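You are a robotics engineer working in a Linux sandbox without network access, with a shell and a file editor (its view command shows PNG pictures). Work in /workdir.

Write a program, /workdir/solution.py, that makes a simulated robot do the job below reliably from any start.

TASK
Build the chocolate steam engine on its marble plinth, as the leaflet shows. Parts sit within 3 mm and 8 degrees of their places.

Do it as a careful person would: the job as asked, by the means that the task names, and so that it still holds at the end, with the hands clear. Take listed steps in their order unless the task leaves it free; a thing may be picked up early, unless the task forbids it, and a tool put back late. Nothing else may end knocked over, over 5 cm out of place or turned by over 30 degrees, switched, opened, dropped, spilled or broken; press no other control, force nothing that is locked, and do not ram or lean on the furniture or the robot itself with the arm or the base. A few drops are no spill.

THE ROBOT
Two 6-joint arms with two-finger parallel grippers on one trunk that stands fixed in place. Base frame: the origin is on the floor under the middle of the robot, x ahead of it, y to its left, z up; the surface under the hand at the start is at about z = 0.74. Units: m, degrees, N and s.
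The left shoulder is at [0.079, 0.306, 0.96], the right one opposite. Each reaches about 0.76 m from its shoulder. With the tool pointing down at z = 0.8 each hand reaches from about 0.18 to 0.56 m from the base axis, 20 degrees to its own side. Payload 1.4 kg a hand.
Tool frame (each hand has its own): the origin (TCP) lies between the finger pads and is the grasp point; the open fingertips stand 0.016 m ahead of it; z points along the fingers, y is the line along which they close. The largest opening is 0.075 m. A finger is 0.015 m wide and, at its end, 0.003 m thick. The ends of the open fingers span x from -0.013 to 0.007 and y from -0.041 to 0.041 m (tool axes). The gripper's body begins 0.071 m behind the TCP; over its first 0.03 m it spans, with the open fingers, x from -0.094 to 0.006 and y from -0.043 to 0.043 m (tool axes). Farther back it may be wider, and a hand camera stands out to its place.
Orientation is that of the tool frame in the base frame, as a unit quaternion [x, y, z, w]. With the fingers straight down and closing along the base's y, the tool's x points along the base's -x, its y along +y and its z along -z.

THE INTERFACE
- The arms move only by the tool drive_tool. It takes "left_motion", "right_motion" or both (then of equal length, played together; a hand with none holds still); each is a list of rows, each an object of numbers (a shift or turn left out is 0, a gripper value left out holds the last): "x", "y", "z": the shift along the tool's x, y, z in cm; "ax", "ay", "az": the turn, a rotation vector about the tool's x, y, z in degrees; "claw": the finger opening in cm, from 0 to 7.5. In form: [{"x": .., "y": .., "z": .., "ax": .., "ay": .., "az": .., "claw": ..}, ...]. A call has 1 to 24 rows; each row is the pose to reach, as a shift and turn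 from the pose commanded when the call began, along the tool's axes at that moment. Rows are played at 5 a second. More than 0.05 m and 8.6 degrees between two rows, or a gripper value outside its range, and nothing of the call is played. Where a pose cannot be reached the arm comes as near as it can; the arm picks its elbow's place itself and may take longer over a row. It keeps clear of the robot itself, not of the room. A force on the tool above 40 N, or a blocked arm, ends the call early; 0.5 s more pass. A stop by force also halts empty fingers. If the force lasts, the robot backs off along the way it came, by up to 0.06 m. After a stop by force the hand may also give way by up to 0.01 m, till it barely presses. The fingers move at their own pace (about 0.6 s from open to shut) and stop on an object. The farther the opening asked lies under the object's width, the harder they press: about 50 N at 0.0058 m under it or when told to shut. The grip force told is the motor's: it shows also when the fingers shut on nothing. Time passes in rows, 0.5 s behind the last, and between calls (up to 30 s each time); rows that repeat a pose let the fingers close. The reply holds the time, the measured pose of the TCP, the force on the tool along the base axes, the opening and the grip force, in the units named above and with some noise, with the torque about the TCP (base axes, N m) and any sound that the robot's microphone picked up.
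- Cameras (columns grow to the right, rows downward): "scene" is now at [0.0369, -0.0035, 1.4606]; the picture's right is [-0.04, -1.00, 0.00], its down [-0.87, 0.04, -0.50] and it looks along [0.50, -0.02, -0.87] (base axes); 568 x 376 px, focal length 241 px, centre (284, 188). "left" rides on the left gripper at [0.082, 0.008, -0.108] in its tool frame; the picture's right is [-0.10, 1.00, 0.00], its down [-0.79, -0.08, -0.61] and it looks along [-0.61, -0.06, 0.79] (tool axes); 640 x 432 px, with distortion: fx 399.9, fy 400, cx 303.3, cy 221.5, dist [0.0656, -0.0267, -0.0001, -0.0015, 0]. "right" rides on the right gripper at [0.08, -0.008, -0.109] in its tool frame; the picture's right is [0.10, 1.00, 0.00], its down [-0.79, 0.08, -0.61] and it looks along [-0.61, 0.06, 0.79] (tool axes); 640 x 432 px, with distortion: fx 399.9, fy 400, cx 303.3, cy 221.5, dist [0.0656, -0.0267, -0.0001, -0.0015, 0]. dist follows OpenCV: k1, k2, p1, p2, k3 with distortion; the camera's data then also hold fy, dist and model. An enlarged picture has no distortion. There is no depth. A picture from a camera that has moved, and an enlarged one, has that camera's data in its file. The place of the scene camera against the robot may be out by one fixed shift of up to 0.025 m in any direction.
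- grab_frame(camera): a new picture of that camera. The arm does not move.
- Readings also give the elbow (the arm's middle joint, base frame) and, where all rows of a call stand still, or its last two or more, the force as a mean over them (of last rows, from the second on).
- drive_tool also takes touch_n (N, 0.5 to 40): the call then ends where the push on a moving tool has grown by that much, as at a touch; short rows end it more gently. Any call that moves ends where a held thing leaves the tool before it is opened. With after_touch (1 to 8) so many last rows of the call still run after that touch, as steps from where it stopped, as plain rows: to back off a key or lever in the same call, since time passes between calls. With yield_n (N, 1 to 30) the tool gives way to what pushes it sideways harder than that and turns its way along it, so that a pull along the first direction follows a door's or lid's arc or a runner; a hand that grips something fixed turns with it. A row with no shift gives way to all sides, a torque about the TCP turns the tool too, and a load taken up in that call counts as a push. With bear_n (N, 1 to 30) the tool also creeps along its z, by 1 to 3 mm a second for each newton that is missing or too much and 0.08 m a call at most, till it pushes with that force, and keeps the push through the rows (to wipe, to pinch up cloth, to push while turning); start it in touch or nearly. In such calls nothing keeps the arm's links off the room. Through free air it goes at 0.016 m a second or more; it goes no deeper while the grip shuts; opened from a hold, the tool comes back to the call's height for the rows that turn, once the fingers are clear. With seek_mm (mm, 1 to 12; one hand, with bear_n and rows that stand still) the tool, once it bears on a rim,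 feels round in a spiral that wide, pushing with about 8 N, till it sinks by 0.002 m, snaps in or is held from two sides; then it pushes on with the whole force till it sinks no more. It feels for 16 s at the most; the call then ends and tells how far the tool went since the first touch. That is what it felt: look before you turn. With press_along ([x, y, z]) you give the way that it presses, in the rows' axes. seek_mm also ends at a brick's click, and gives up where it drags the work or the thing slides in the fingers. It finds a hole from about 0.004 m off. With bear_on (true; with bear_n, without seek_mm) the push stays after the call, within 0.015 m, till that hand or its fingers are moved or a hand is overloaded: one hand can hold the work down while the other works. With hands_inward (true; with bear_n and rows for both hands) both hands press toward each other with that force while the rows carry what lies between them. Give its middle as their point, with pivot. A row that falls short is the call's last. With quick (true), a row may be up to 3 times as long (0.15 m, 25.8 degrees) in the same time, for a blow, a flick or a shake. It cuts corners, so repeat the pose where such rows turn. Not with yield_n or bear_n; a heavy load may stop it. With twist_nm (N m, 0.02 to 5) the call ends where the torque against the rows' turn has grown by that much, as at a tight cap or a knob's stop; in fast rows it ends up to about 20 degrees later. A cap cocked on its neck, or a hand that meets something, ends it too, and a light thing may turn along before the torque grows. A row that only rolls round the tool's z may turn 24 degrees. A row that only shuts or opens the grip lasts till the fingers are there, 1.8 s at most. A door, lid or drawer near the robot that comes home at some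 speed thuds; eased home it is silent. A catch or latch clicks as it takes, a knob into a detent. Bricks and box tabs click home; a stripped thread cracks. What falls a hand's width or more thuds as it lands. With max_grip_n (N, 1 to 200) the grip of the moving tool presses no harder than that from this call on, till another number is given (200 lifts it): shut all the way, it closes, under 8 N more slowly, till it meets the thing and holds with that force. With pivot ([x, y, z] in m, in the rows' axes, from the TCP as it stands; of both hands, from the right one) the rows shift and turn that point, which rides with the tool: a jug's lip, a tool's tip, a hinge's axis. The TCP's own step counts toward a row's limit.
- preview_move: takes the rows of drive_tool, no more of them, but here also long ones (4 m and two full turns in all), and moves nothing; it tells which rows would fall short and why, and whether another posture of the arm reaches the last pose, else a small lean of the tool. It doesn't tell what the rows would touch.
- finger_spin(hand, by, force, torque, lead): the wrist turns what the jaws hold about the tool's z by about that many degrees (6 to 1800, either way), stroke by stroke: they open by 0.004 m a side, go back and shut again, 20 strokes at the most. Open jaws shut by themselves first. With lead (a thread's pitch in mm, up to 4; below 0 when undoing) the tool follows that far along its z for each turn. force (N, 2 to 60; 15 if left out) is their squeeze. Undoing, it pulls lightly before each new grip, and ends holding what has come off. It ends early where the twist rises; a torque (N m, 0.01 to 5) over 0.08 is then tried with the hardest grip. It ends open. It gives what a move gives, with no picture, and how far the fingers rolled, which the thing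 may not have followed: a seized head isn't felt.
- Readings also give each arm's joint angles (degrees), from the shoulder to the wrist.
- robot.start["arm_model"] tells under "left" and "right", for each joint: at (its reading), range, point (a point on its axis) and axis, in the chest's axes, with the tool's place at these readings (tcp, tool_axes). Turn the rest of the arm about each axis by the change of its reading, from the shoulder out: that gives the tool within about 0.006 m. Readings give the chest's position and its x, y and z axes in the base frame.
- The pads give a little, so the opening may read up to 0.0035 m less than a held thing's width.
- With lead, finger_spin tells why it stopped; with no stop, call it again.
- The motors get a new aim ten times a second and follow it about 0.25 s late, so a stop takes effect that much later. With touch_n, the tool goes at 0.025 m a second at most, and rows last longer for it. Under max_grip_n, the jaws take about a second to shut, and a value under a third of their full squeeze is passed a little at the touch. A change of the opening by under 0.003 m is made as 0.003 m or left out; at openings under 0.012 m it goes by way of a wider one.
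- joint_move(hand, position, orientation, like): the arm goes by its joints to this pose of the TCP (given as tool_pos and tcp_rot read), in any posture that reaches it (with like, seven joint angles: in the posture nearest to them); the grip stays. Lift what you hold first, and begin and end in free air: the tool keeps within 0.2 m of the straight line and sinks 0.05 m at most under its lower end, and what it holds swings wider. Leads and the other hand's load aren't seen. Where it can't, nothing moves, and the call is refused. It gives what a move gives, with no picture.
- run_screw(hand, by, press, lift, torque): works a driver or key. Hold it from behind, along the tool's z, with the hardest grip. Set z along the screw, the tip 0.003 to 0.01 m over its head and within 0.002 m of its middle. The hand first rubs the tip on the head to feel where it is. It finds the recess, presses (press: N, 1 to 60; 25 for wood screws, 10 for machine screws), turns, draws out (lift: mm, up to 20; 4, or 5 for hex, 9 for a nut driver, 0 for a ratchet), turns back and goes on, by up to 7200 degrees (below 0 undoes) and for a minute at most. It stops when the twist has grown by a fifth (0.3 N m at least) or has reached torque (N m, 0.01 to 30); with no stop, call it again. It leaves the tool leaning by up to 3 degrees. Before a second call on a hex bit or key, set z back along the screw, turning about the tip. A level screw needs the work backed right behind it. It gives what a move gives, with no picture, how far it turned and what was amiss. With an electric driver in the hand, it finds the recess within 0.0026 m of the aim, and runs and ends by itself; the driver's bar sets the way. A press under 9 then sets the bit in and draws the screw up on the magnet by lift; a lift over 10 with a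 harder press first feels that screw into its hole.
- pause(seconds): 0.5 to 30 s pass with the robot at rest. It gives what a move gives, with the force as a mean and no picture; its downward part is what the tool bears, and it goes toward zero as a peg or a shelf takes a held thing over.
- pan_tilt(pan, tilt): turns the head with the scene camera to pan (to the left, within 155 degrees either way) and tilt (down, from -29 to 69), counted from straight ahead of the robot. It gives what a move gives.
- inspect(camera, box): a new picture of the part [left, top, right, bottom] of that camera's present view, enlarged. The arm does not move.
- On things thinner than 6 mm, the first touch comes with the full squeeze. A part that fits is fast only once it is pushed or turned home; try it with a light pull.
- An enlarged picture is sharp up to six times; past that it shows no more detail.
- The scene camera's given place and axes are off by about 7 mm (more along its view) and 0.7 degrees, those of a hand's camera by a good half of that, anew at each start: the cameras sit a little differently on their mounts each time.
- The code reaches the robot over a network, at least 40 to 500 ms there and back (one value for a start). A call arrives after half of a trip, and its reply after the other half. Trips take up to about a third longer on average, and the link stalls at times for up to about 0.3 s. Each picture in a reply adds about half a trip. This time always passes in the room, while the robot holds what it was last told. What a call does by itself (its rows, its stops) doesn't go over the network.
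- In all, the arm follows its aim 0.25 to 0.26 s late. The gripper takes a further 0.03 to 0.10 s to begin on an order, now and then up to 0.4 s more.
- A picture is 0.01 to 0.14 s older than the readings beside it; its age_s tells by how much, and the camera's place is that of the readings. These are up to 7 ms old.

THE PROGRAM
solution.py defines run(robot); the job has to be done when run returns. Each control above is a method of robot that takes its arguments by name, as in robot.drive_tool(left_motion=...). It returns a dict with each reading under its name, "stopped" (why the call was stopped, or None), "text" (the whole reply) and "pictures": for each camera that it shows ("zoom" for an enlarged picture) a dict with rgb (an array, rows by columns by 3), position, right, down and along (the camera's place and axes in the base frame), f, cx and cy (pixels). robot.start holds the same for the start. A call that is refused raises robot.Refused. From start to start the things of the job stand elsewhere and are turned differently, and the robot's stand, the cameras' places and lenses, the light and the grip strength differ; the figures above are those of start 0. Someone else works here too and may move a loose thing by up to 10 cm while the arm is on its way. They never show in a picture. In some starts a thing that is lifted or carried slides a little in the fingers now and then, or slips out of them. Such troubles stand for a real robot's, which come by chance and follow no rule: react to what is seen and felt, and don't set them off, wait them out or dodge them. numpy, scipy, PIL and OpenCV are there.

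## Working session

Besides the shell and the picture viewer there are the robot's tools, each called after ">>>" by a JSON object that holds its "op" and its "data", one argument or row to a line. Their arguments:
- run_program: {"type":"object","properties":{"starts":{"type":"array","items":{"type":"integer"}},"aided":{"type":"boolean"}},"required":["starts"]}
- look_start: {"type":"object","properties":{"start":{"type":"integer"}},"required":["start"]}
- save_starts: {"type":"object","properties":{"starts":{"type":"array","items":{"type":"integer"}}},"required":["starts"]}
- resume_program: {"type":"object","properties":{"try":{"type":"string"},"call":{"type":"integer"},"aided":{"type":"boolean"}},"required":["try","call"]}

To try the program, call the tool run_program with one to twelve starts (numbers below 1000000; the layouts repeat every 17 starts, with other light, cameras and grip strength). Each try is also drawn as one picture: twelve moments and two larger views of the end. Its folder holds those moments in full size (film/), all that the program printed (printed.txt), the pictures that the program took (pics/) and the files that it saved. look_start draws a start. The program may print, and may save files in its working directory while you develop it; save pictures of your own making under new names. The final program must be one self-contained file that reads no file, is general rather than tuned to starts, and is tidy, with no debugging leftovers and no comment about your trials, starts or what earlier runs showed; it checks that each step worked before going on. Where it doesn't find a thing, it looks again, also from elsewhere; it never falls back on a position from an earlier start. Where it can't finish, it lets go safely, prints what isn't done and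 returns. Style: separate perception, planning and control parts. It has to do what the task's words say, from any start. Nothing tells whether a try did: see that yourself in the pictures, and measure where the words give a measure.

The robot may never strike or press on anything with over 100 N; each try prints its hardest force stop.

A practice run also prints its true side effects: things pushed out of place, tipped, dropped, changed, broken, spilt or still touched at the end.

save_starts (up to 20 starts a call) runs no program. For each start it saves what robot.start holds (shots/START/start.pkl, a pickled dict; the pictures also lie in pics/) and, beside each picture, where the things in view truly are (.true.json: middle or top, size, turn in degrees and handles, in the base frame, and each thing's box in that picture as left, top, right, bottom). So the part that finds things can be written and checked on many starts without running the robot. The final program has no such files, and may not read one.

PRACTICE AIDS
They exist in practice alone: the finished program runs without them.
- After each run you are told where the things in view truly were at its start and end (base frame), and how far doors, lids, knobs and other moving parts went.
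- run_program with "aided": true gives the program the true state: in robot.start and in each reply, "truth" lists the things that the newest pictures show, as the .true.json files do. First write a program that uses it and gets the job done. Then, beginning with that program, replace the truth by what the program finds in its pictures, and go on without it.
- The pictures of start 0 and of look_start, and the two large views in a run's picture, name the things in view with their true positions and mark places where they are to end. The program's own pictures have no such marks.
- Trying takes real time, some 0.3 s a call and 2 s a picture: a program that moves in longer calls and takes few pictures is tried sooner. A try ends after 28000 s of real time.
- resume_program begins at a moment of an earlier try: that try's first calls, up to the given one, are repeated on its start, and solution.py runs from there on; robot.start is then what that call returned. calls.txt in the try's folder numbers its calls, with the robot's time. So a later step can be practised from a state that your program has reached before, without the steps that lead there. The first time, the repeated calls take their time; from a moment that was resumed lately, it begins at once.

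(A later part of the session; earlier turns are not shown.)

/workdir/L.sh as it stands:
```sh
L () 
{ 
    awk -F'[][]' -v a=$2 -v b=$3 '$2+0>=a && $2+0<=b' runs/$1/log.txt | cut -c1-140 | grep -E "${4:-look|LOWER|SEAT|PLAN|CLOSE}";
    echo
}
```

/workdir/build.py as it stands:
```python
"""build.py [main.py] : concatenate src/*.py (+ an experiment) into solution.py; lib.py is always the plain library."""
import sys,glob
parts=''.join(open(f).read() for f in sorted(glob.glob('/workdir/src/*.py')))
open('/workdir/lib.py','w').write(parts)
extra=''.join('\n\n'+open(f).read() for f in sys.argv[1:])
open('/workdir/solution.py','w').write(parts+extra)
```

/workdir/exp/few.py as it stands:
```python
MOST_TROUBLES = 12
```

>>> {"op": "resume_program", "data": {
  "try": "030_start31",
  "call": 785,
  "aided": true
}}

```text
start 31: the program ran to its end; ended at 1706 s after 430 calls; force stops 0; side effects: none; picture: runs/041_start31/film.png
truly, at the start (base frame, m): marble track plinth middle [0.49, 0.15, 0.774], turned -90.0 degrees; chocolate wheelset middle [0.289, 0.426, 0.757], turned 137.0 degrees; chocolate wheelset middle [0.64, 0.168, 0.757], turned -150.0 degrees; chocolate wheelset middle [0.37, 0.101, 0.757], turned -87.0 degrees; chocolate footplate middle [0.527, 0.435, 0.755], turned -89.0 degrees; chocolate funnel middle [0.574, 0.007, 0.758], turned 88.0 degrees; steam dome middle [0.403, 0.196, 0.751], turned 133.0 degrees; sand dome middle [0.387, -0.225, 0.748], turned -16.0 degrees; chocolate cab middle [0.471, -0.269, 0.774], turned -11.0 degrees; cab roof middle [0.75, 0.398, 0.749], turned 84.0 degrees; coal bunker middle [0.466, -0.031, 0.758], turned 126.0 degrees; coal truffle middle [0.302, -0.047, 0.752], turned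 100.0 degrees; coal truffle middle [0.426, -0.173, 0.758], turned 98.0 degrees; parts board middle [0.545, -0.147, 0.743], turned -88.0 degrees; parts board middle [0.528, 0.431, 0.745], turned -89.0 degrees
truly, at the end (base frame, m): marble track plinth middle [0.49, 0.15, 0.774], turned -90.0 degrees; chocolate wheelset middle [0.49, 0.159, 0.782], turned 90.0 degrees; chocolate wheelset middle [0.489, 0.094, 0.782], turned 90.0 degrees; chocolate wheelset middle [0.49, 0.205, 0.782], turned -90.0 degrees; chocolate footplate middle [0.49, 0.155, 0.81], turned -91.0 degrees; chocolate boiler middle [0.49, 0.185, 0.838], turned -91.0 degrees; chocolate funnel middle [0.491, 0.218, 0.876], turned 73.0 degrees; steam dome middle [0.491, 0.188, 0.869], turned 133.0 degrees; sand dome middle [0.49, 0.159, 0.866], turned 14.0 degrees; chocolate cab middle [0.49, 0.112, 0.838], turned 88.0 degrees; cab roof middle [0.489, 0.112, 0.869], turned 88.0 degrees; coal bunker middle [0.489, 0.072, 0.822], turned 89.0 degrees; coal truffle middle [0.475, 0.07, 0.835], turned -53.0 degrees; coal truffle middle [0.501, 0.074, 0.835], turned 63.0 degrees
Trouble: the fingers have not closed squarely on the truffle.
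The engine is built.
```

```bash
cd /workdir && cut -c1-170 runs/041_start31/log.txt | grep -vE "look[0-9]|line miss|settle|travel|verdict" | head -70
```

```text
[   0] STRAIGHTEN truffle [-2.2 -1.1 -0.] 2.5
[  10] SLIDE truffle left cost 6.9 w20+10 (476,74,852) 5v yaw44
[  24] FROM gap 30.0
[  27] CLOSE gap 17.8 F 4.9 moved [-3.5 -0.9 -0.1]
[  30] OPEN 30.4 gap 30.0 moved [-3. -2.1 0.2]
[  39] SEATED True truffle [2.8 -0.6 -0.] 0.4
[  39] LEFT TRUE truffle [3.1 -1.6 0.1] t0 believed [2.8 -0.6 -0.]
[  39] STRAIGHTENED truffle [1.9 -2. 0.] 2.8
[  39] STRAIGHTEN truffle [1.9 -2. 0.] 2.8
[  48] SLIDE truffle left cost 10.1 w20+10 (474,70,852) 5v yaw44
[  62] FROM gap 30.0
[  65] CLOSE gap 18.5 F 2.3 moved [-3.4 -1.1 0.4]
[  68] OPEN 30.4 gap 30.3 moved [-3.3 -0.9 -1.4]
[  81] SEATED True truffle [1.8 -0.8 0.1] 0.1
[  81] LEFT TRUE truffle [2. -0.7 -0.] t0 believed [1.8 -0.8 0.1]
[  81] STRAIGHTENED truffle [1.6 -1.9 0.] 2.5
[  81] PLAN truffle (497,70,826) 16^ yaw75 -> l cost 12.0/6 w20 seat11 (496,70,860) 25v yaw30 from (499,69,854) 10v yaw28 9s
[ 101] identified truffle [1.5 -0.4 -1.5] 10.7 views 4
[ 101] PLAN truffle (501,71,824) 6^ yaw72 -> l cost 8.2/2 w20 seat11 (502,77,857) 20v yaw91 from (500,71,853) 14v yaw177 6s
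[ 115] FROM gap 24.4
[ 118] CLOSE gap 18.5 F 1.1 moved [3.2 -1.9 -0.3]
[ 122] PLAN truffle in hand -> l cost 3.0/0 w20 seat11 (502,80,857) 22v yaw90 0s
[ 139] LOWERED True [0.7 -0.7 -0.7] 0.1
[ 139] HELD TRUE truffle [-2.2 -1.3 7.] t9 believed [0.8 -0.7 5.3]
[ 141] OPEN 25.0 gap 24.8 moved [-2.3 -1.3 -1.7]
[ 149] SEATED True truffle [-2.4 -0.9 -0.] 0.3
[ 149] LEFT TRUE truffle [-2.4 -1.3 -0.] t0 believed [-2.4 -0.9 -0.]
[ 149] STRAIGHTEN bunker [0. -2.4 0.] 2.4
[ 158] SLIDE bunker left cost 3.1 w53+10 (488,76,831) 15v yaw88
[ 176] CLOSE gap 52.5 F 14.0 moved [-2. -0.6 1.1]
[ 180] OPEN 63.5 gap 63.6 moved [-1.2 -1. 1.8]
[ 184] SEATED True bunker [0.9 1.2 0.1] 0.1
[ 184] LEFT TRUE bunker [0.8 0.1 0.6] t0 believed [0.9 1.2 0.1]
[ 184] STRAIGHTENED bunker [0.3 -2.4 0.] 2.5
[ 184] STRAIGHTEN bunker [0.3 -2.4 0.] 2.5
[ 194] SLIDE bunker left cost 3.0 w53+10 (489,76,830) 15v yaw88
[ 210] CLOSE gap 52.5 F 13.2 moved [-2.8 -0.5 -0.7]
[ 214] OPEN 63.5 gap 63.6 moved [-2.4 -1.1 0.4]
[ 218] SEATED True bunker [0.9 -1.3 0.1] 0.9
[ 218] LEFT TRUE bunker [-0.2 -1.5 0.7] t0 believed [0.9 -1.3 0.1]
[ 218] STRAIGHTENED bunker [0.6 -2.2 0.] 2.3
[ 218] STRAIGHTEN truffle [-1.1 -2.5 0.] 2.7
[ 228] SLIDE truffle right cost 15.0 w20+5 (495,70,849) 35v yaw-136
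[ 252] FROM gap 24.1
[ 255] CLOSE gap 15.5 F 4.5 moved [-2. 0.7 -1.6]
[ 257] OPEN 24.4 gap 24.4 moved [-0.1 -0.5 1.5]
[ 257] TROUBLE the fingers have not closed squarely on the truffle
[ 269] ENGINE moved 9.3
[ 269] FORGOT ['board', 'leaflet']
[ 269] SURVEY47 missing []
[ 269] INSPECT
[ 295] SEATED True truffle [-3. 1.1 -0.3] 0.5
[ 295] LEFT TRUE truffle [-2. -0.4 0.1] t0 believed [-3. 1.1 -0.3]
[ 295] STRAIGHTEN truffle [-3.1 -0.1 0.] 3.2
[ 304] SLIDE truffle None
[ 304] STRAIGHTENED truffle [-2.7 -0.7 0.] 2.8
[ 304] PLAN roof (750,394,741) 1^ yaw84 -> l cost 10.2/1 w48 seat13 (466,107,877) 51v yaw180 from (723,397,758) 51v yaw174 1s
[ 314] identified roof [1. -4.9 0.3] 1.1 views 2
[ 337] CLOSE gap 47.0 F 12.5 moved [2. -3. -0.2]
[ 341] PLAN roof in hand -> l cost 5.8/0 w48 seat13 (464,107,876) 50v yaw178 0s
[ 356] PRESS -2.5 went [-2.2 2.3 -3.2] F=[0. -0. 1.]
[ 360] LOWERED True [-1.2 -3.4 2.7] 5.4
[ 360] HELD TRUE roof [0.2 -0. 2.8] t7 believed [-1.2 -3.4 2.7]
[ 362] OPEN 65.0 gap 65.1 moved [-2.1 -1. -0.7]
[ 366] SEATED True roof [0.3 -1.1 -0.1] 1.2
[ 366] LEFT TRUE roof [0. -1.2 -0.2] t0 believed [0.3 -1.1 -0.1]
[ 366] INSPECT
[ 390] SEATED True truffle [1.6 -0.8 -0.1] 0.2
[ 390] LEFT TRUE truffle [2. -1.7 0.] t0 believed [1.6 -0.8 -0.1]
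[ 393] SEATED True truffle [-2.9 1.1 -0.3] 0.7
```

```bash
cd /workdir && cp -r src old/src_c14 && python3 build.py exp/dbg.py exp/few.py
```

```text
(no output)
```

>>> {"op": "run_program", "data": {
  "starts": [73,24,31,35,38,57,60,61],
  "aided": true
}}

```text
start 73: the program ran to its end; ended at 535 s after 404 calls; force stops 0; side effects: none; picture: runs/042_start73/film.png
truly, at the start (base frame, m): marble track plinth middle [0.497, -0.054, 0.774], turned -92.0 degrees; chocolate wheelset middle [0.337, 0.015, 0.757], turned -161.0 degrees; chocolate wheelset middle [0.417, 0.128, 0.76], turned -81.0 degrees; chocolate wheelset middle [0.36, 0.334, 0.763], turned -173.0 degrees; chocolate footplate middle [0.607, 0.436, 0.754], turned -8.0 degrees; chocolate boiler middle [0.639, 0.309, 0.772], turned 146.0 degrees; chocolate funnel middle [0.401, -0.391, 0.764], turned 41.0 degrees; steam dome middle [0.385, -0.052, 0.751], turned 143.0 degrees; sand dome middle [0.459, -0.256, 0.754], turned 17.0 degrees; chocolate cab middle [0.637, -0.141, 0.768], turned -92.0 degrees; cab roof middle [0.613, 0.044, 0.749], turned -8.0 degrees; coal bunker middle [0.596, -0.353, 0.758], turned 33.0 degrees; coal truffle middle [0.54, -0.471, 0.758], turned -77.0 degrees; coal truffle middle [0.549, -0.525, 0.758], turned 173.0 degrees; parts board middle [0.494, 0.281, 0.745], turned -77.0 degrees; parts board middle [0.469, -0.381, 0.743], turned -108.0 degrees
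truly, at the end (base frame, m): marble track plinth middle [0.497, -0.054, 0.774], turned -92.0 degrees; chocolate wheelset middle [0.495, -0.109, 0.782], turned -92.0 degrees; chocolate wheelset middle [0.5, 0.001, 0.782], turned 88.0 degrees; chocolate wheelset middle [0.497, -0.046, 0.782], turned 88.0 degrees; chocolate footplate middle [0.487, -0.051, 0.815], turned -92.0 degrees; chocolate boiler middle [0.639, 0.309, 0.772], turned 146.0 degrees; chocolate funnel middle [0.401, -0.391, 0.764], turned 41.0 degrees; steam dome middle [0.385, -0.052, 0.751], turned 143.0 degrees; sand dome middle [0.459, -0.256, 0.754], turned 17.0 degrees; chocolate cab middle [0.637, -0.141, 0.768], turned -92.0 degrees; cab roof middle [0.613, 0.044, 0.749], turned -8.0 degrees; coal bunker middle [0.596, -0.353, 0.758], turned 33.0 degrees; coal truffle middle [0.54, -0.471, 0.758], turned -77.0 degrees; coal truffle middle [0.549, -0.525, 0.758], turned 173.0 degrees
Trouble: the footplate has slipped out of the fingers.
Trouble: the engine is not where it was.
Trouble: the engine is not where it was.
Trouble: the engine is not where it was.
Trouble: the engine is not where it was.
Trouble: the engine is not where it was.
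Trouble: the engine is not where it was.
Trouble: the engine is not where it was.
Trouble: the engine is not where it was.
Trouble: the wheelset doesn't sit in its place.
Trouble: the wheelset doesn't sit in its place.
Trouble: the wheelset doesn't sit in its place.
Not in place: wheelset, wheelset, wheelset, footplate, boiler, bunker, cab, lamp, funnel, steam dome, sand dome, truffle, truffle, roof.

start 24: the program ran to its end; ended at 1862 s after 1206 calls; force stops 0; side effects: none; picture: runs/042_start24/film.png
truly, at the start (base frame, m): marble track plinth middle [0.517, 0.033, 0.774], turned -7.0 degrees; chocolate wheelset middle [0.489, 0.54, 0.757], turned -34.0 degrees; chocolate wheelset middle [0.532, 0.151, 0.757], turned -87.0 degrees; chocolate wheelset middle [0.424, 0.432, 0.757], turned -156.0 degrees; chocolate footplate middle [0.392, 0.241, 0.749], turned -121.0 degrees; chocolate boiler middle [0.777, 0.425, 0.773], turned -116.0 degrees; chocolate funnel middle [0.589, -0.346, 0.764], turned -7.0 degrees; steam dome middle [0.654, -0.309, 0.757], turned 105.0 degrees; sand dome middle [0.512, -0.076, 0.748], turned -89.0 degrees; chocolate lamp middle [0.452, -0.104, 0.75], turned 73.0 degrees; chocolate cab middle [0.723, 0.035, 0.768], turned 22.0 degrees; cab roof middle [0.745, 0.307, 0.755], turned -16.0 degrees; coal bunker middle [0.496, -0.254, 0.758], turned 71.0 degrees; coal truffle middle [0.779, -0.38, 0.752], turned -91.0 degrees; coal truffle middle [0.511, -0.18, 0.758], turned 157.0 degrees; parts board middle [0.641, 0.342, 0.745], turned -91.0 degrees
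truly, at the end (base frame, m): marble track plinth middle [0.484, 0.032, 0.774], turned 13.0 degrees; chocolate wheelset middle [0.539, 0.045, 0.782], turned 13.0 degrees; chocolate wheelset middle [0.43, 0.019, 0.782], turned -167.0 degrees; chocolate wheelset middle [0.477, 0.03, 0.782], turned -167.0 degrees; chocolate footplate middle [0.479, 0.031, 0.81], turned 13.0 degrees; chocolate boiler middle [0.449, 0.024, 0.838], turned 13.0 degrees; chocolate funnel middle [0.418, 0.016, 0.876], turned 35.0 degrees; steam dome middle [0.447, 0.023, 0.869], turned 124.0 degrees; sand dome middle [0.475, 0.029, 0.866], turned -47.0 degrees; chocolate lamp middle [0.392, 0.012, 0.82], turned 87.0 degrees; chocolate cab middle [0.521, 0.04, 0.838], turned 13.0 degrees; cab roof middle [0.522, 0.039, 0.869], turned -167.0 degrees; coal bunker middle [0.56, 0.049, 0.822], turned 13.0 degrees; coal truffle middle [0.563, 0.038, 0.835], turned 62.0 degrees; coal truffle middle [0.558, 0.062, 0.835], turned 48.0 degrees
The engine is built.

start 31: the program ran to its end; ended at 1573 s after 1163 calls; force stops 0; side effects: none; picture: runs/042_start31/film.png
truly, at the start (base frame, m): marble track plinth middle [0.49, 0.15, 0.774], turned -90.0 degrees; chocolate wheelset middle [0.289, 0.426, 0.757], turned 137.0 degrees; chocolate wheelset middle [0.64, 0.168, 0.757], turned -150.0 degrees; chocolate wheelset middle [0.37, 0.101, 0.757], turned -87.0 degrees; chocolate footplate middle [0.527, 0.435, 0.755], turned -89.0 degrees; chocolate funnel middle [0.574, 0.007, 0.758], turned 88.0 degrees; steam dome middle [0.403, 0.196, 0.751], turned 133.0 degrees; sand dome middle [0.387, -0.225, 0.748], turned -16.0 degrees; chocolate cab middle [0.471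, -0.269, 0.774], turned -11.0 degrees; cab roof middle [0.75, 0.398, 0.749], turned 84.0 degrees; coal bunker middle [0.466, -0.031, 0.758], turned 126.0 degrees; coal truffle middle [0.302, -0.047, 0.752], turned 100.0 degrees; coal truffle middle [0.426, -0.173, 0.758], turned 98.0 degrees; parts board middle [0.545, -0.147, 0.743], turned -88.0 degrees; parts board middle [0.528, 0.431, 0.745], turned -89.0 degrees
truly, at the end (base frame, m): marble track plinth middle [0.49, 0.15, 0.774], turned -90.0 degrees; chocolate wheelset middle [0.49, 0.095, 0.782], turned -90.0 degrees; chocolate wheelset middle [0.489, 0.158, 0.782], turned -90.0 degrees; chocolate wheelset middle [0.489, 0.205, 0.782], turned -90.0 degrees; chocolate footplate middle [0.49, 0.155, 0.81], turned -90.0 degrees; chocolate boiler middle [0.49, 0.185, 0.838], turned -90.0 degrees; chocolate funnel middle [0.489, 0.217, 0.876], turned 74.0 degrees; steam dome middle [0.489, 0.187, 0.869], turned 104.0 degrees; sand dome middle [0.49, 0.158, 0.866], turned 29.0 degrees; chocolate cab middle [0.491, 0.112, 0.838], turned 90.0 degrees; cab roof middle [0.491, 0.113, 0.869], turned 90.0 degrees; coal bunker middle [0.491, 0.071, 0.822], turned 90.0 degrees; coal truffle middle [0.479, 0.073, 0.835], turned 91.0 degrees; coal truffle middle [0.504, 0.07, 0.835], turned 125.0 degrees
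Trouble: the lamp doesn't sit in its place.
The engine is built.

start 35: the program ran to its end; ended at 1136 s after 884 calls; force stops 0; side effects: none; picture: runs/042_start35/film.png
truly, at the start (base frame, m): marble track plinth middle [0.356, 0.115, 0.774], turned -1.0 degrees; chocolate wheelset middle [0.293, 0.236, 0.757], turned -53.0 degrees; chocolate wheelset middle [0.375, 0.222, 0.757], turned 154.0 degrees; chocolate wheelset middle [0.333, 0.342, 0.757], turned -168.0 degrees; chocolate footplate middle [0.521, 0.305, 0.755], turned 84.0 degrees; chocolate boiler middle [0.754, 0.358, 0.768], turned 57.0 degrees; chocolate funnel middle [0.657, -0.43, 0.758], turned -17.0 degrees; sand dome middle [0.611, -0.151, 0.754], turned -103.0 degrees; chocolate lamp middle [0.314, -0.147, 0.75], turned 13.0 degrees; chocolate cab middle [0.622, 0.036, 0.768], turned 172.0 degrees; cab roof middle [0.548, 0.478, 0.755], turned -106.0 degrees; coal bunker middle [0.402, -0.166, 0.756], turned -61.0 degrees; coal truffle middle [0.535, 0.114, 0.752], turned 116.0 degrees; coal truffle middle [0.36, -0.078, 0.752], turned -12.0 degrees; parts board middle [0.54, -0.231, 0.743], turned -92.0 degrees; parts board middle [0.53, 0.345, 0.745], turned -90.0 degrees
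truly, at the end (base frame, m): marble track plinth middle [0.356, 0.115, 0.774], turned -1.0 degrees; chocolate wheelset middle [0.301, 0.115, 0.782], turned -1.0 degrees; chocolate wheelset middle [0.413, 0.113, 0.782], turned 179.0 degrees; chocolate wheelset middle [0.347, 0.115, 0.782], turned 179.0 degrees; chocolate footplate middle [0.352, 0.115, 0.81], turned 0.0 degrees; chocolate boiler middle [0.322, 0.115, 0.838], turned 0.0 degrees; chocolate funnel middle [0.29, 0.114, 0.876], turned 43.0 degrees; steam dome middle [0.32, 0.115, 0.869], turned 137.0 degrees; sand dome middle [0.349, 0.115, 0.866], turned -43.0 degrees; chocolate lamp middle [0.263, 0.115, 0.82], turned 58.0 degrees; chocolate cab middle [0.394, 0.114, 0.838], turned 180.0 degrees; cab roof middle [0.394, 0.114, 0.869], turned 180.0 degrees; coal bunker middle [0.435, 0.115, 0.822], turned 0.0 degrees; coal truffle middle [0.433, 0.104, 0.835], turned 71.0 degrees; coal truffle middle [0.434, 0.128, 0.835], turned 165.0 degrees
The engine is built.

start 38: the program ran to its end; ended at 2546 s after 1873 calls; force stops 2, the hardest at 40 N; side effects: none; picture: runs/042_start38/film.png
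truly, at the start (base frame, m): marble track plinth middle [0.641, 0.089, 0.774], turned 89.0 degrees; chocolate wheelset middle [0.499, 0.217, 0.757], turned 42.0 degrees; chocolate wheelset middle [0.537, 0.122, 0.757], turned -152.0 degrees; chocolate wheelset middle [0.328, 0.295, 0.757], turned -167.0 degrees; chocolate footplate middle [0.701, 0.398, 0.755], turned -15.0 degrees; chocolate boiler middle [0.35, 0.119, 0.768], turned -125.0 degrees; chocolate funnel middle [0.466, -0.253, 0.764], turned -95.0 degrees; steam dome middle [0.459, -0.152, 0.757], turned 118.0 degrees; sand dome middle [0.594, -0.092, 0.754], turned 176.0 degrees; chocolate lamp middle [0.418, -0.211, 0.75], turned 103.0 degrees; chocolate cab middle [0.514, -0.348, 0.774], turned 106.0 degrees; cab roof middle [0.66, 0.521, 0.755], turned 147.0 degrees; coal bunker middle [0.739, -0.251, 0.755], turned 114.0 degrees; coal truffle middle [0.499, 0.178, 0.752], turned -170.0 degrees; coal truffle middle [0.549, -0.253, 0.758], turned 42.0 degrees; parts board middle [0.591, 0.405, 0.745], turned -87.0 degrees
truly, at the end (base frame, m): marble track plinth middle [0.62, 0.069, 0.774], turned 65.0 degrees; chocolate wheelset middle [0.643, 0.12, 0.782], turned 65.0 degrees; chocolate wheelset middle [0.595, 0.018, 0.782], turned -115.0 degrees; chocolate wheelset middle [0.616, 0.062, 0.782], turned -116.0 degrees; chocolate footplate middle [0.618, 0.065, 0.81], turned 66.0 degrees; chocolate boiler middle [0.606, 0.038, 0.838], turned 67.0 degrees; chocolate funnel middle [0.593, 0.009, 0.876], turned -55.0 degrees; steam dome middle [0.606, 0.036, 0.869], turned 127.0 degrees; chocolate cab middle [0.635, 0.104, 0.838], turned -113.0 degrees; cab roof middle [0.66, 0.521, 0.755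], turned 147.0 degrees; coal bunker middle [0.65, 0.14, 0.822], turned -114.0 degrees; coal truffle middle [0.638, 0.142, 0.833], turned -108.0 degrees; coal truffle middle [0.294, -0.141, 0.749], turned -61.0 degrees
Trouble: the left arm was stopped: stopped in row 5 (left hand): the force on the tool changed by as much as was asked; the commanded pose now lies on the row's line, as far along as the tool got.
Trouble: the left arm was stopped: stopped in row 6 (left hand): the force on the tool passed its limit at 40 N (the readings are from after the stop); the commanded pose is now the measured one.
Trouble: the truffle doesn't sit in its place.
Trouble: there is no way to take the truffle to its place.
Trouble: the left arm doesn't get where it should.
Trouble: the truffle doesn't go into its place.
Trouble: the truffle doesn't sit in its place.
Trouble: the truffle doesn't go into its place.
Trouble: the left arm doesn't get where it should.
Trouble: the truffle doesn't go into its place.
Trouble: the left arm was stopped: stopped in row 5 (left hand): the force on the tool changed by as much as was asked; the commanded pose now lies on the row's line, as far along as the tool got.
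Trouble: the left arm was stopped: stopped in row 5 (left hand): the force on the tool passed its limit at 40 N (the readings are from after the stop); the commanded pose is now the measured one.
Not in place: truffle, truffle, roof.

start 57: the program ran to its end; ended at 2236 s after 1685 calls; force stops 0; side effects: none; picture: runs/042_start57/film.png
truly, at the start (base frame, m): marble track plinth middle [0.472, 0.061, 0.774], turned -6.0 degrees; chocolate wheelset middle [0.294, 0.486, 0.757], turned -156.0 degrees; chocolate wheelset middle [0.483, 0.19, 0.76], turned -170.0 degrees; chocolate wheelset middle [0.355, 0.205, 0.757], turned 105.0 degrees; chocolate footplate middle [0.53, 0.349, 0.755], turned -90.0 degrees; chocolate boiler middle [0.388, 0.337, 0.772], turned 110.0 degrees; chocolate funnel middle [0.623, -0.223, 0.764], turned -159.0 degrees; steam dome middle [0.427, -0.407, 0.751], turned 54.0 degrees; sand dome middle [0.448, -0.354, 0.749], turned -169.0 degrees; chocolate lamp middle [0.415, -0.209, 0.756], turned 80.0 degrees; chocolate cab middle [0.549, -0.047, 0.773], turned -76.0 degrees; cab roof middle [0.717, 0.47, 0.749], turned -118.0 degrees; coal bunker middle [0.491, -0.258, 0.758], turned -164.0 degrees; coal truffle middle [0.521, -0.125, 0.758], turned -60.0 degrees; coal truffle middle [0.535, -0.376, 0.752], turned -14.0 degrees; parts board middle [0.53, 0.345, 0.745], turned -90.0 degrees
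truly, at the end (base frame, m): marble track plinth middle [0.472, 0.061, 0.774], turned -6.0 degrees; chocolate wheelset middle [0.464, 0.062, 0.782], turned 174.0 degrees; chocolate wheelset middle [0.416, 0.066, 0.782], turned 174.0 degrees; chocolate wheelset middle [0.528, 0.056, 0.782], turned 174.0 degrees; chocolate footplate middle [0.467, 0.062, 0.81], turned -6.0 degrees; chocolate boiler middle [0.437, 0.065, 0.838], turned -6.0 degrees; chocolate funnel middle [0.405, 0.068, 0.876], turned 108.0 degrees; sand dome middle [0.463, 0.062, 0.866], turned -21.0 degrees; chocolate lamp middle [0.379, 0.071, 0.82], turned -39.0 degrees; chocolate cab middle [0.281, -0.153, 0.768], turned -59.0 degrees; cab roof middle [0.509, 0.05, 0.825], turned 174.0 degrees; coal bunker middle [0.55, 0.054, 0.822], turned -6.0 degrees; coal truffle middle [0.547, 0.041, 0.835], turned 90.0 degrees
Trouble: the roof doesn't sit in its place.
Trouble: the cab doesn't sit in its place.
Trouble: something is in the way of the cab.
Trouble: something is in the way of the cab.
Trouble: something is in the way of the cab.
Trouble: something is in the way of the cab.
Trouble: something is in the way of the cab.
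Trouble: something is in the way of the cab.
Trouble: something is in the way of the cab.
Trouble: something is in the way of the cab.
Trouble: something is in the way of the cab.
Trouble: something is in the way of the cab.
Not in place: cab, roof.

start 60: the program ran to its end; ended at 1443 s after 939 calls; force stops 0; side effects: none; picture: runs/042_start60/film.png
truly, at the start (base frame, m): marble track plinth middle [0.393, 0.166, 0.774], turned 6.0 degrees; chocolate wheelset middle [0.737, 0.466, 0.757], turned 117.0 degrees; chocolate wheelset middle [0.422, 0.483, 0.763], turned -5.0 degrees; chocolate wheelset middle [0.404, 0.321, 0.76], turned -90.0 degrees; chocolate footplate middle [0.534, 0.437, 0.755], turned -83.0 degrees; chocolate boiler middle [0.581, 0.136, 0.768], turned 93.0 degrees; chocolate funnel middle [0.47, -0.275, 0.764], turned 60.0 degrees; steam dome middle [0.728, -0.137, 0.751], turned 49.0 degrees; sand dome middle [0.372, -0.216, 0.751], turned 23.0 degrees; chocolate lamp middle [0.451, -0.027, 0.75], turned -164.0 degrees; chocolate cab middle [0.472, 0.04, 0.768], turned 39.0 degrees; cab roof middle [0.638, 0.452, 0.755], turned -78.0 degrees; coal bunker middle [0.453, -0.123, 0.758], turned -175.0 degrees; coal truffle middle [0.552, -0.005, 0.752], turned 85.0 degrees; coal truffle middle [0.442, -0.344, 0.758], turned -95.0 degrees; parts board middle [0.505, -0.244, 0.743], turned -91.0 degrees
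truly, at the end (base frame, m): marble track plinth middle [0.393, 0.166, 0.774], turned 6.0 degrees; chocolate wheelset middle [0.386, 0.165, 0.782], turned 6.0 degrees; chocolate wheelset middle [0.338, 0.16, 0.782], turned 6.0 degrees; chocolate wheelset middle [0.448, 0.172, 0.782], turned -174.0 degrees; chocolate footplate middle [0.389, 0.166, 0.81], turned 6.0 degrees; chocolate boiler middle [0.359, 0.162, 0.838], turned 6.0 degrees; chocolate funnel middle [0.326, 0.16, 0.876], turned 81.0 degrees; steam dome middle [0.357, 0.163, 0.869], turned -127.0 degrees; sand dome middle [0.386, 0.165, 0.866], turned 33.0 degrees; chocolate lamp middle [0.3, 0.156, 0.82], turned -23.0 degrees; chocolate cab middle [0.431, 0.169, 0.838], turned -174.0 degrees; cab roof middle [0.43, 0.169, 0.869], turned -174.0 degrees; coal bunker middle [0.471, 0.175, 0.822], turned -174.0 degrees; coal truffle middle [0.469, 0.186, 0.835], turned -47.0 degrees; coal truffle middle [0.472, 0.163, 0.835], turned 33.0 degrees
The engine is built.

start 61: the program ran to its end; ended at 1811 s after 1095 calls; force stops 0; side effects: none; picture: runs/042_start61/film.png
truly, at the start (base frame, m): marble track plinth middle [0.482, 0.037, 0.774], turned -93.0 degrees; chocolate wheelset middle [0.37, 0.12, 0.757], turned 48.0 degrees; chocolate wheelset middle [0.519, 0.424, 0.763], turned 0.0 degrees; chocolate wheelset middle [0.28, 0.4, 0.757], turned 148.0 degrees; chocolate footplate middle [0.634, 0.207, 0.755], turned 86.0 degrees; chocolate boiler middle [0.742, 0.397, 0.768], turned -53.0 degrees; chocolate funnel middle [0.476, -0.438, 0.751], turned -167.0 degrees; steam dome middle [0.27, -0.232, 0.751], turned -17.0 degrees; sand dome middle [0.354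, -0.159, 0.748], turned 162.0 degrees; chocolate lamp middle [0.638, -0.099, 0.75], turned -14.0 degrees; chocolate cab middle [0.812, -0.222, 0.768], turned 149.0 degrees; cab roof middle [0.336, 0.513, 0.749], turned -173.0 degrees; coal bunker middle [0.622, -0.02, 0.752], turned 108.0 degrees; coal truffle middle [0.506, -0.258, 0.758], turned 139.0 degrees; coal truffle middle [0.599, -0.241, 0.758], turned 107.0 degrees; parts board middle [0.52, -0.284, 0.743], turned -88.0 degrees
truly, at the end (base frame, m): marble track plinth middle [0.482, 0.037, 0.774], turned -93.0 degrees; chocolate wheelset middle [0.479, -0.019, 0.782], turned 87.0 degrees; chocolate wheelset middle [0.484, 0.093, 0.782], turned -93.0 degrees; chocolate wheelset middle [0.482, 0.044, 0.782], turned 88.0 degrees; chocolate footplate middle [0.482, 0.041, 0.81], turned -92.0 degrees; chocolate boiler middle [0.483, 0.07, 0.838], turned -92.0 degrees; chocolate funnel middle [0.484, 0.102, 0.876], turned 27.0 degrees; steam dome middle [0.483, 0.072, 0.869], turned -20.0 degrees; sand dome middle [0.482, 0.044, 0.866], turned -125.0 degrees; chocolate lamp middle [0.485, 0.129, 0.82], turned 118.0 degrees; chocolate cab middle [0.481, -0.003, 0.838], turned -92.0 degrees; cab roof middle [0.482, -0.003, 0.869], turned 88.0 degrees; coal bunker middle [0.479, -0.042, 0.822], turned 88.0 degrees; coal truffle middle [0.493, -0.04, 0.835], turned 28.0 degrees; coal truffle middle [0.467, -0.042, 0.835], turned 136.0 degrees
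Trouble: the fingers have not closed squarely on the cab.
The engine is built.
```

```bash
cd /workdir && . ./L.sh; L 042_start73 170 330 "." | grep -vE "settle|travel" | cut -c1-135 | head -70
```

```text
[ 171] look29 d=0.2mm 0.3deg sup 0.85  held 0.95/427 [-0.8 0.1 -0.7 -0.1 -0. -0.4]
[ 171] PLAN wheelset in hand -> l cost 3.1/0 w52 seat1 (499,-32,792) 30v yaw87 0s
[ 176] look30 d=1.9mm 0.5deg sup 0.91  held 0.90/359 [0. 0. 0.1 0.2 -0. -0.]
[ 177] line miss [-0.9 -0.9 0.9] 0.2 F=[2. -1. 0.]
[ 182] look31 d=0.1mm 0.1deg sup 0.90  held 0.85/296 [-0. -0. 0. 1. -0. 0.5]
[ 183] line miss [-0.3 0.9 -3.2] 0.3 F=[2. -1. 0.]
[ 185] PRESS -2.5 went [-2.3 3.3 -6.1] F=[1. -0. 0.]
[ 187] line miss [0.3 0.8 -3.3] 0.3 F=[1. 0. 1.]
[ 188] PRESS -2.5 went [-1.5 1.9 -3.] F=[2. -0. 2.]
[ 192] look32 d=0.4mm 0.2deg sup 0.91  held 0.74/143 [0.2 0.1 -0.1 -1.2 0. -0.8]
[ 192] LOWERED True [-1.5 -0.6 0.4] 1.6
[ 192] HELD TRUE wheelset [0.1 -1.3 0.5] t80 believed [-1.5 -0.6 0.4]
[ 194] OPEN 68.6 gap 68.6 moved [0.2 -0. -0.6]
[ 195] line miss [-0.9 -0.4 -1.5] 0.3 F=[-0. -1. -1.]
[ 198] look33 d=1.3mm 0.2deg sup 0.88  
[ 198] verdict wheelset 0.701142632538908 (0.78, 197) [-1.3 -0.5 0.] 1
[ 202] look34 d=2.2mm 0.3deg sup 0.94  
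[ 202] verdict wheelset 0.9910959735953383 (0.84, 282) [-0.7 -0.9 -0.] 0
[ 202] SEATED True wheelset [-0.7 -0.9 -0.] 0.4
[ 202] LEFT TRUE wheelset [0.1 -0.3 0.5] t81 believed [-0.7 -0.9 -0.]
[ 202] PLAN footplate (609,448,744) 2^ yaw-9 -> l cost 2.5/1 w54 seat3 (499,-39,819) 30v yaw88 from (607,449,762) 28v yaw172 0s
[ 208] look35 d=1.2mm 0.3deg sup 0.81  
[ 208] identified footplate [2.1 -3.2 -0.9] 0.6 views 1
[ 209] line miss [0.2 -0.3 -0.2] 0.2 F=[-2. -1. -1.]
[ 212] look36 d=0.3mm 0.0deg sup 0.92  
[ 213] line miss [1.2 -1.1 -1.1] 0.4 F=[-2. -0. 0.]
[ 217] look37 d=0.2mm 0.0deg sup 0.90  
[ 220] CLOSE gap 53.0 F 23.8 moved [0.1 0.8 -0.3]
[ 221] line miss [1. 0.1 2.4] 0.2 F=[1. 1. -1.]
[ 224] look38 d=0.4mm 0.1deg sup 0.81  held 0.96/337 [-0.2 -0.1 -0.1 -0.1 -0.1 0.2]
[ 224] PLAN footplate in hand -> l cost 0.8/0 w54 seat3 (499,-39,819) 30v yaw88 0s
[ 229] look39 d=2.8mm 0.6deg sup 0.92 bunk:0.20/28 held 0.95/316 [1.8 0. 3.3 0.1 0.4 -0.]
[ 229] engine edges 0.0
[ 233] look40 d=1.8mm 0.3deg sup 0.93  held 0.97/282 [-0. -0. 0. -0. 0. 0.]
[ 234] STOP stopped in row 8 (left hand): the held thing left the tool; the commanded pose is now the measured one []
[ 234] TROUBLE the footplate has slipped out of the fingers
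[ 236] line miss [-3.2 0.5 -8.5] 1.0 F=[-3. 1. -1.]
[ 245] ENGINE moved 0.0
[ 245] FORGOT []
[ 245] SURVEY41 missing ['footplate']
[ 245] INSPECT
[ 249] look42 d=0.1mm 0.0deg sup 0.00 NO FIT 
[ 249] TROUBLE the engine is not where it was
[ 258] ENGINE moved 0.0
[ 258] FORGOT []
[ 258] SURVEY43 missing ['footplate']
[ 258] INSPECT
[ 262] look44 d=0.2mm 0.0deg sup 0.00 NO FIT 
[ 262] TROUBLE the engine is not where it was
[ 271] ENGINE moved 0.0
[ 271] FORGOT []
[ 271] SURVEY45 missing ['footplate']
[ 271] INSPECT
[ 275] look46 d=0.0mm 0.0deg sup 0.00 NO FIT 
[ 275] TROUBLE the engine is not where it was
[ 284] ENGINE moved 0.0
[ 284] FORGOT []
[ 284] SURVEY47 missing ['footplate']
[ 284] INSPECT
[ 288] look48 d=0.0mm 0.0deg sup 0.00 NO FIT 
[ 288] TROUBLE the engine is not where it was
[ 297] ENGINE moved 0.0
[ 297] FORGOT []
[ 297] SURVEY49 missing ['footplate']
[ 297] INSPECT
[ 301] look50 d=0.4mm 0.0deg sup 0.00 NO FIT 
[ 301] TROUBLE the engine is not where it was
[ 311] ENGINE moved 0.0
[ 311] FORGOT []
[ 311] SURVEY51 missing ['footplate']
```

```bash
cd /workdir && cat src/56_scene.py
```

```text
# ======================================================================================
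# Perception: keeping track of the things and of the arms' true poses
# ======================================================================================

NEAR_REACHES = 4 * MM, 2 * MM, 1.2 * MM
PLACE_MM, PLACE_DEG = 2.6, 7
SEATED_SPREAD = spread_of((0.5 * MM, 0.5 * MM, 0.3 * MM), (0.3 * DEG, 0.3 * DEG, 0.7 * DEG))
SEATED_TURN = np.array([0.5, 0.5, 2.5]) * DEG


def levelled(T, z):
    return pose(turn_between(T[:3, 2], Z) @ T[:3, :3], [T[0, 3], T[1, 3], z])


def without_each(items, others):
    """The items, less one for each of the others."""
    items = list(items)
    for other in others:
        if other in items:
            items.remove(other)
    return items


class Scene:
    """The things known to lie on the table or to sit on the engine, and the bounds of the room that the arms have."""

    def __init__(self):
        self.things, self.bounds = [], [TRUNK]

    @property
    def obstacles(self):
        return self.things + self.bounds

    @property
    def boards(self):
        return [t for t in self.things if t.kind is BOARD]

    def first(self, kind):
        return next((t for t in self.things if t.kind is kind), None)

    def loose(self, kind=None):
        return [t for t in self.things if t.kind in PARTS and t.seat is None and kind in (None, t.kind)]

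    def occupant(self, seat):
        return next((t for t in self.things if t.seat is seat), None)

    def engine(self):
        return [self.first(PLINTH)] + [t for t in self.things if t.seat]

    def without(self, thing):
        return [t for t in self.things if t is not thing]

    def missing(self, kinds):
        return without_each(kinds, [thing.kind for thing in self.things])

    def seat_pose(self, seat):
        return self.first(seat.carrier).pose @ shift(np.array(seat.place) * MM)

    def true_place(self, seat):
        """Where a seat would be if no part under it had used any of its play."""
        carrier = self.first(seat.carrier)
        under = carrier.kind.nearest_twin(self.true_place(carrier.seat), carrier.pose) if carrier.seat else carrier.pose
        return under @ shift(np.array(seat.place) * MM)

    def best_place(self, seat):
        """A seat's pose, shifted half way to its true place as far as it has play to spare."""
        T, spare = self.seat_pose(seat), np.subtract(seat.play, CLOSE_PLAY) * MM
        return T @ shift(np.clip((inv(T) @ self.true_place(seat))[:3, 3] / 2, -spare, spare))

    def drift(self, thing):
        """The level shift by which a seated part is aside from its true place."""
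        return (thing.pose - self.true_place(thing.seat))[:3, 3] * (1, 1, 0)

    def aside(self, thing):
        """How far a seated part is aside from its place, on the plinth or on its own carrier, whichever is more."""
        return max(np.linalg.norm(self.drift(thing)), np.linalg.norm((thing.pose - self.seat_pose(thing.seat))[:2, 3]))

    def reseat(self):
        """Keep the seated parts level in their seats, and within the play that these leave them."""
        for thing in filter(None, map(self.occupant, SEATS)):
            T, play = self.seat_pose(thing.seat), np.array(thing.seat.play) * MM
            R = thing.kind.nearest_twin(T, thing.pose)[:3, :3]
            turn = np.clip(rotvec(thing.pose[:3, :3] @ R.T), -SEATED_TURN, SEATED_TURN)
            thing.pose = pose(rot(turn) @ R, apply(T, np.clip((inv(T) @ thing.pose)[:3, 3], -play, play)))

    def ground(self):
        """Keep the round parts that stand on the table at its height: they are too small for their size to tell it."""
        for thing in self.loose():
            height = thing.pose[2, 3] - floor_height(thing.pose[:3, 3], self.boards)
            if thing.shape.spin_axis is not None and thing.pose[2, 2] > 0.98 and abs(height) < 3.5 * MM:
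                thing.pose = shift(-height * Z) @ thing.pose

    def is_covered(self, thing):
        """Whether a part of a later step sits on this seated one."""
        return any(t.seat and (t.seat.carrier is thing.kind or (thing.kind, t.kind) == (WHEELSET, FOOTPLATE))
                   for t in self.things)

    def open_seats(self):
        """The empty seats of the first step that isn't done."""
        return next(filter(None, ([seat for seat in step if not self.occupant(seat)] for step in STEPS)), [])

    def add(self, thing):
        """Take a thing in. The plinth is what all else is measured from, so it has next to no spread."""
        across = (0.25 if thing.kind is PLINTH else 2) * MM
        thing.spread = resting_spread(thing, across, across / thing.shape.radius, tilt=2 * DEG)
        self.things.append(thing)

    def search(self, view, kinds, aloft=False, propped=False, doubt=0.0):
        """Add those of the missing things that the view shows."""
        for kind in self.missing(kinds):
            thing = Finder(view, kind, self.things, not aloft, aloft, propped).find(doubt=doubt)
            if thing:
                self.add(thing)

    def fence(self, view):
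        """Put walls along both ends of the table, as anything may stand beyond them."""
        across = view.at_height(8 * np.argwhere(table_outline(view, 8))[:, ::-1] + 4, TABLE_Z)[:, 1] / MM
        beyond = [mirrored(s, np.max(s * across, initial=550) + 30, 3000) for s in BOTH]
        self.bounds = [TRUNK] + [Body(np.eye(4), Shape([block((0, 1000), y, (0, 1600), GREY)])) for y in beyond]

    def relocate_engine(self, view):
        """Follow the plinth, and what sits on it, if it has been moved; tells how far that was."""
        engine, plinth = self.engine(), self.first(PLINTH)
        kind = Kind("engine", merged_shape(engine), ONCE, [-Z], [], enough_support=0.45)
        finder = Finder(view, kind, self.boards, True)
        found = finder.find(rival=Thing(plinth.pose, kind.shape, kind=kind))
        distance = np.linalg.norm(found.corners - apply(plinth.pose, kind.shape.corners), axis=1).max() if found else 0
        if distance < 2.5 * MM:
            return 0.0
        change = found.pose @ inv(plinth.pose)
        for thing in engine:
            thing.pose = change @ thing.pose
        return distance

    def forget_unseen(self, view):
        """Drop the things on the table that the view doesn't show where they are believed to be."""
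        for thing in [t for t in self.things if t not in self.engine() and not is_aloft(t)]:
            twin = thing.at(thing.pose, resting_spread(thing, 2 * MM, 3 * DEG))
            if locate_body(view, twin, self.without(thing), [twin.pose], 4 * MM)[0] < thing.kind.enough_support:
                self.things.remove(thing)

    def level(self, view):
        """Correct the camera's height and tilt till the fixtures, as it sees them, lie flat on the table."""
        self.things = [t for t in self.things if t.kind is not LEAFLET]
        guesses = [(t, t.pose) for t in self.things]
        for thing in self.things:
            thing.pose = levelled(thing.pose, TABLE_Z)
            thing.spread = resting_spread(thing, 50 * MM, 10 * DEG)
        Fit(view, self.things, self.things, [view.camera] + self.things, guesses)
        fixtures, self.things = self.things, []
        for thing in fixtures:
            self.add(thing)
        self.search(view, FIXTURES)


def locate_camera(view, things, doubtful=None):
    """Fit a hand camera, and within their spreads the things it shows, but for a doubtful one; gives the fit."""
    shown = [t for t in things if view.may_show(t)]
    marks = [t for t in shown if t.kind is not LEAFLET and t is not doubtful]
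    if not marks:
        return None
    centre = min((t.centre for t in marks), key=lambda c: np.linalg.norm(view.project(c) - view.middle))
    distance = max(view.local(centre)[2], 0.1)
    sd = np.sqrt(np.diag(view.camera.spread))
    window = 6 * MM + 3 * np.hypot(sd[:2], distance * sd[4:2:-1]).max()
    reaches = np.geomspace(np.clip(0.3 * window, 4 * MM, 10 * MM), 1.2 * MM, 4 if window > 25 * MM else 3)
    rated = []
    for change in (inv(colour_shift(view, marks, distance, window)), np.eye(4)):
        fit = Fit(view, shown, marks, [view.camera] + marks, [(view.camera, change @ view.camera.pose)], reaches)
        rated.append((fit.overall_support(marks)[0], fit))
        fit.undo(fit.slots)
        if rated[-1][0] > 0.82:
            break
    fit = max(rated, key=lambda entry: entry[0])[1]
    fit.redo()
    return fit


def locate_body(view, body, others, guesses, window=10 * MM):
    """Fit one body, from the best of these poses or, if there is a window, of places that far beside them.

    Gives the share of its edges that the picture confirms, and their number.
    """
    prior, shown = body.pose, [t for t in others if t is not body and view.may_show(t)] + [body]
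    results = []
    for guess, slide in itertools.product(guesses, (False, True) if window else (False,)):
        if slide:
            guess = colour_shift(view, [Body(guess, body.shape)], view.local(body.centre)[2], window) @ guess
        fit = Fit(view, shown, [body], [body], [(body, guess)], NEAR_REACHES[0 if window else 1:])
        share, count = fit.support(body)
        results.append((share - 0.03 * len(results) ** 0.5 - fit.strain() / 200, share, count, body.pose))
        body.pose = prior
        if results[-1][0] > 0.8 or (count < FEW_EDGES and len(results) == 1):
            break
    _, share, count, body.pose = max(results, key=lambda result: result[0])
    return share, count


def triangulate(views, thing, others):
    """Refine a part's pose from several views together, where no floor under it tells how far off it is."""
    for _ in range(3):
        thing.spread = spread_seen_from(shift(-thing.shape.centre), spread_of(3 * MM, 15 * DEG))
        for view in views:
            shown = [t for t in others if view.may_show(t)] + [thing]
            thing.spread = 4 * Fit(view, shown, [thing], [thing], reaches=NEAR_REACHES).spread(thing)
    thing.spread = spread_seen_from(shift(-thing.shape.centre), spread_of(0.7 * MM, 2 * DEG))


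def borne_out(view, thing, others):
    """How well another picture bears out a guess at a part's pose, as a factor of about 1 at best."""
    twin = thing.at(thing.pose, level_spread(thing.pose, 2 * MM, 1.5 * MM, 3 * DEG, 5 * DEG))
    fit = Fit(view, [t for t in others if view.may_show(t)] + [twin], [twin], [twin], reaches=NEAR_REACHES)
    return max(credit(fit, twin), 0.3) if fit.support(twin)[1] >= FEW_EDGES else 0.7


def seems_absent(view, thing, others, share):
    """Whether neither the colours nor the edges, of which that share was found, bear a thing out."""
    return share + presence(view, thing, others) < 0.7


def judge_seating(view, scene, thing, seat):
    """How surely a picture shows a part in its seat (up to 1) or not there (below 0), and its pose if it shows that."""
    place, others = thing.kind.nearest_twin(scene.seat_pose(seat), thing.pose), scene.without(thing)
    home = thing.at(place, level_spread(place, 1.2 * MM, 0.3 * MM, 0.7 * DEG, 1.5 * DEG))
    share, count = locate_body(view, home, others, [place], 0)
    if count < FEW_EDGES:
        return 0.0, None
    if share < 0.85:
        astray = thing.at(place, level_spread(place, 3 * MM, 4 * MM, 6 * DEG, 6 * DEG))
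        better = locate_body(view, astray, others, [moved(place, height * MM * Z) for height in (0, 4, 9)])[0]
        if better > max(share + 0.15, 0.6):
            home, share = astray, better
    if seems_absent(view, home, others, share):
        return -0.5, None
    if share < 0.55:
        return 0.1, None
    if way_up_is_right(view, home, others) < 0:
        return -0.5, home.pose @ OVERTURNED
    offset, angle = thing.kind.misfit(home.pose, place)
    aside = np.linalg.norm(offset[:2]) / max(PLACE_MM, max(seat.play) + 1)
    if np.hypot(aside, max(offset[2], 0) / PLACE_MM) > MM or angle > max(PLACE_DEG * DEG, 3 * MM / thing.shape.radius):
        return -0.5, home.pose
    return min((share - 0.5) / 0.35, count / (2 * FEW_EDGES), 1), home.pose


@dataclass(eq=False)
class Held(Thing):
    """A part in the hand, given in the tool frame.

    anchor is the pose in which it was last found to have settled; width is what it measures there unsqueezed.
    """
    anchor: np.ndarray = None
    width: float = 0.0
    measured: bool = False


def locate_held(view, held, mount, others):
    """Fit the part in the hand, which mostly stays as it was taken but may slide down or swing between the pads."""
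    tool, to_part = view.camera.pose @ inv(mount), shift(-PAD) @ held.anchor
    swing = 2 * DEG if held.shape.spin_axis is not None else 5 * DEG
    steady = spread_of(0.5 * MM, 1 * DEG)
    loose = spread_of((0.9 * MM, 0.6 * MM, 0.9 * MM), (1.5 * DEG, swing, 1.5 * DEG))
    loose[:3, :3] += np.outer(*[2.5 * MM * tool[2, :3] * (1, 0, 1)] * 2)
    stays, slid = [held.at(tool @ held.anchor, spread_seen_from(to_part, spread)) for spread in (steady, loose)]
    view.riders, riders = view.riders[:-1], view.riders
    share, count = locate_body(view, stays, others, [stays.pose], 0)
    if count >= FEW_EDGES:
        if share > 0.55:
            held.pose = inv(tool) @ stays.pose
        if share < 0.85 or not held.measured or pose_gap(held.pose, held.anchor)[0] > 1.2 * MM:
            swings = shift(PAD) @ pose(rot(np.array([0, -12, 12, -25, 25])[:, None] * DEG * Y)) @ shift(-PAD)
            better, count = locate_body(view, slid, others, tool @ swings @ held.anchor)
            for slip in (10 * MM, 20 * MM, 30 * MM):
                if max(share, better) < 0.6:
                    far = held.at(tool @ moved(held.anchor, -slip * unit(tool[2, :3] * (1, 0, 1))), 4 * slid.spread)
                    result = locate_body(view, far, others, tool @ swings @ inv(tool) @ far.pose)
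                    if result[0] > 0.7 and result[1] >= 2 * FEW_EDGES:
                        (better, count), slid = result, far
            moves = not held.measured or pose_gap(tool @ held.anchor, slid.pose)[0] > 1.5 * MM
            if count >= FEW_EDGES and better > max(0.55, share + (-0.03 if moves else 0.1)):
                held.pose = held.anchor = inv(tool) @ slid.pose
                held.measured = True
    view.riders = riders


def measure_mount(view, gap):
    """The hand camera's pose in the tool frame, from where it sees the open fingers; None if it doesn't."""
    tips, roots = [Body(np.eye(4), shape) for shape in finger_shapes(gap)]
    camera = view.camera
    camera.spread = spread_of((3 * MM, 3 * MM, 5 * MM), 0.3 * DEG)
    guess = inv(colour_shift(view, [tips], 0.13, 12 * MM)) @ camera.pose
    fit = Fit(view, [tips, roots], [tips], [camera], [(camera, guess)], np.geomspace(6 * MM, 1.2 * MM, 4))
    return camera.pose if fit.support(tips)[0] > 0.7 else None


class ArmModel:
    """Learns from the hand camera how the tool's true pose differs from the one the joint readings give.

    Its state: joint offsets, the joints' sag under load, shift and tilt of the arm's base, and a
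    remainder at the tool that fades as the arm moves on.
    """
    OFFSETS, SAG, SHIFT, TILT, REST = np.split(np.arange(21), [6, 10, 13, 15])
    DOUBT = np.r_[[2 * DEG] * 6, np.array([3, 3, 8, 8]) * DEG, 15 * MM, 15 * MM, 3 * MM, [0.3 * DEG] * 2,
                  [1.5 * MM] * 3, [0.3 * DEG] * 3]

    def __init__(self, side):
        self.side, self.mount, self.mount_measured = side, nominal_mount(side), False
        self.state, self.covariance = np.zeros(21), np.diag(self.DOUBT ** 2)
        self.last_q = np.zeros(6)

    def _fading(self, q):
        return np.exp(-np.linalg.norm(q - self.last_q, axis=-1, keepdims=True) / 0.8)

    def _tool(self, q, state):
        points, T = arm_chain(self.side, q)
        across = np.stack([-np.sin(q[..., 0]), np.cos(q[..., 0]), 0 * q[..., 0]], -1)
        axes = np.stack([across] * 3 + [unit(np.cross(points[..., 3, :] - points[..., 2, :], across))], -2)
        levers = np.sum(np.cross(T[..., None, :3, 3] - points, -Z) * axes, -1)
        bent = q + state[self.OFFSETS]
        bent[..., 1:5] += levers * state[self.SAG]
        base = ARM_BASE[self.side]
        moved = pose(rot([*state[self.TILT], 0]), base + state[self.SHIFT]) @ shift(-base)
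        return moved @ forward(self.side, bent) @ step_pose(state[self.REST] * self._fading(q))

    def tool(self, q):
        """The true tool poses at these joint readings."""
        return self._tool(q, self.state)

    def joints(self, T, rounds=2):
        """The joint readings at which the tool truly has these poses, and the room left to their limits."""
        q, room = inverse(self.side, T)
        for _ in range(rounds):
            q, room = inverse(self.side, T @ inv(self.tool(q)) @ forward(self.side, q))
        return q, room

    def camera(self, q):
        """Take note that the arm has moved to q; gives its camera, with the spread of what is known of it."""
        keep = np.ones(21)
        keep[self.REST] = min(self._fading(q)[0], 0.98)
        self.state[self.REST] *= self._fading(q)
        self.covariance = self.covariance * np.outer(keep, keep) + np.diag((1 - keep ** 2) * self.DOUBT ** 2)
        self.last_q = q
        expected = self.tool(q) @ self.mount
        nudged = np.array([self._tool(q, self.state + nudge) @ self.mount for nudge in 1e-4 * np.eye(21)])
        self.slopes = pose_step(inv(expected) @ nudged).T / 1e-4
        return Body(expected, None, self.slopes @ self.covariance @ self.slopes.T)

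    def shake(self, doubt):
        """Allow for the scene having shifted against the arm by about that much."""
        self.covariance[self.SHIFT[:2], self.SHIFT[:2]] += doubt ** 2

    def nearest_joints(self, T, point):
        """Joint readings within the limits that put a point of the tool where T has it, turned as alike as can be."""
        def miss(q):
            tool = self.tool(q)
            return np.r_[(apply(tool, point) - apply(T, point)) / MM, pose_step(inv(T) @ tool)[3:] / (2 * DEG)]

        q = self.joints(T)[0]
        low, high = within_limits(np.array([[-np.pi], [np.pi]]), 1.5 * DEG)
        if (q > low).all() and (q < high).all():
            return q
        return least_squares(miss, within_limits(q, 2 * DEG), bounds=(low, high), x_scale=DEG, max_nfev=12).x

    def learn(self, camera, spread):
        """Take in where a picture showed that camera to be."""
        gain = self.covariance @ self.slopes.T @ np.linalg.inv(camera.spread)
        self.covariance -= gain @ (camera.spread - spread) @ gain.T
        for _ in range(3):
            self.state += gain @ pose_step(inv(self.tool(self.last_q) @ self.mount) @ camera.pose)
```

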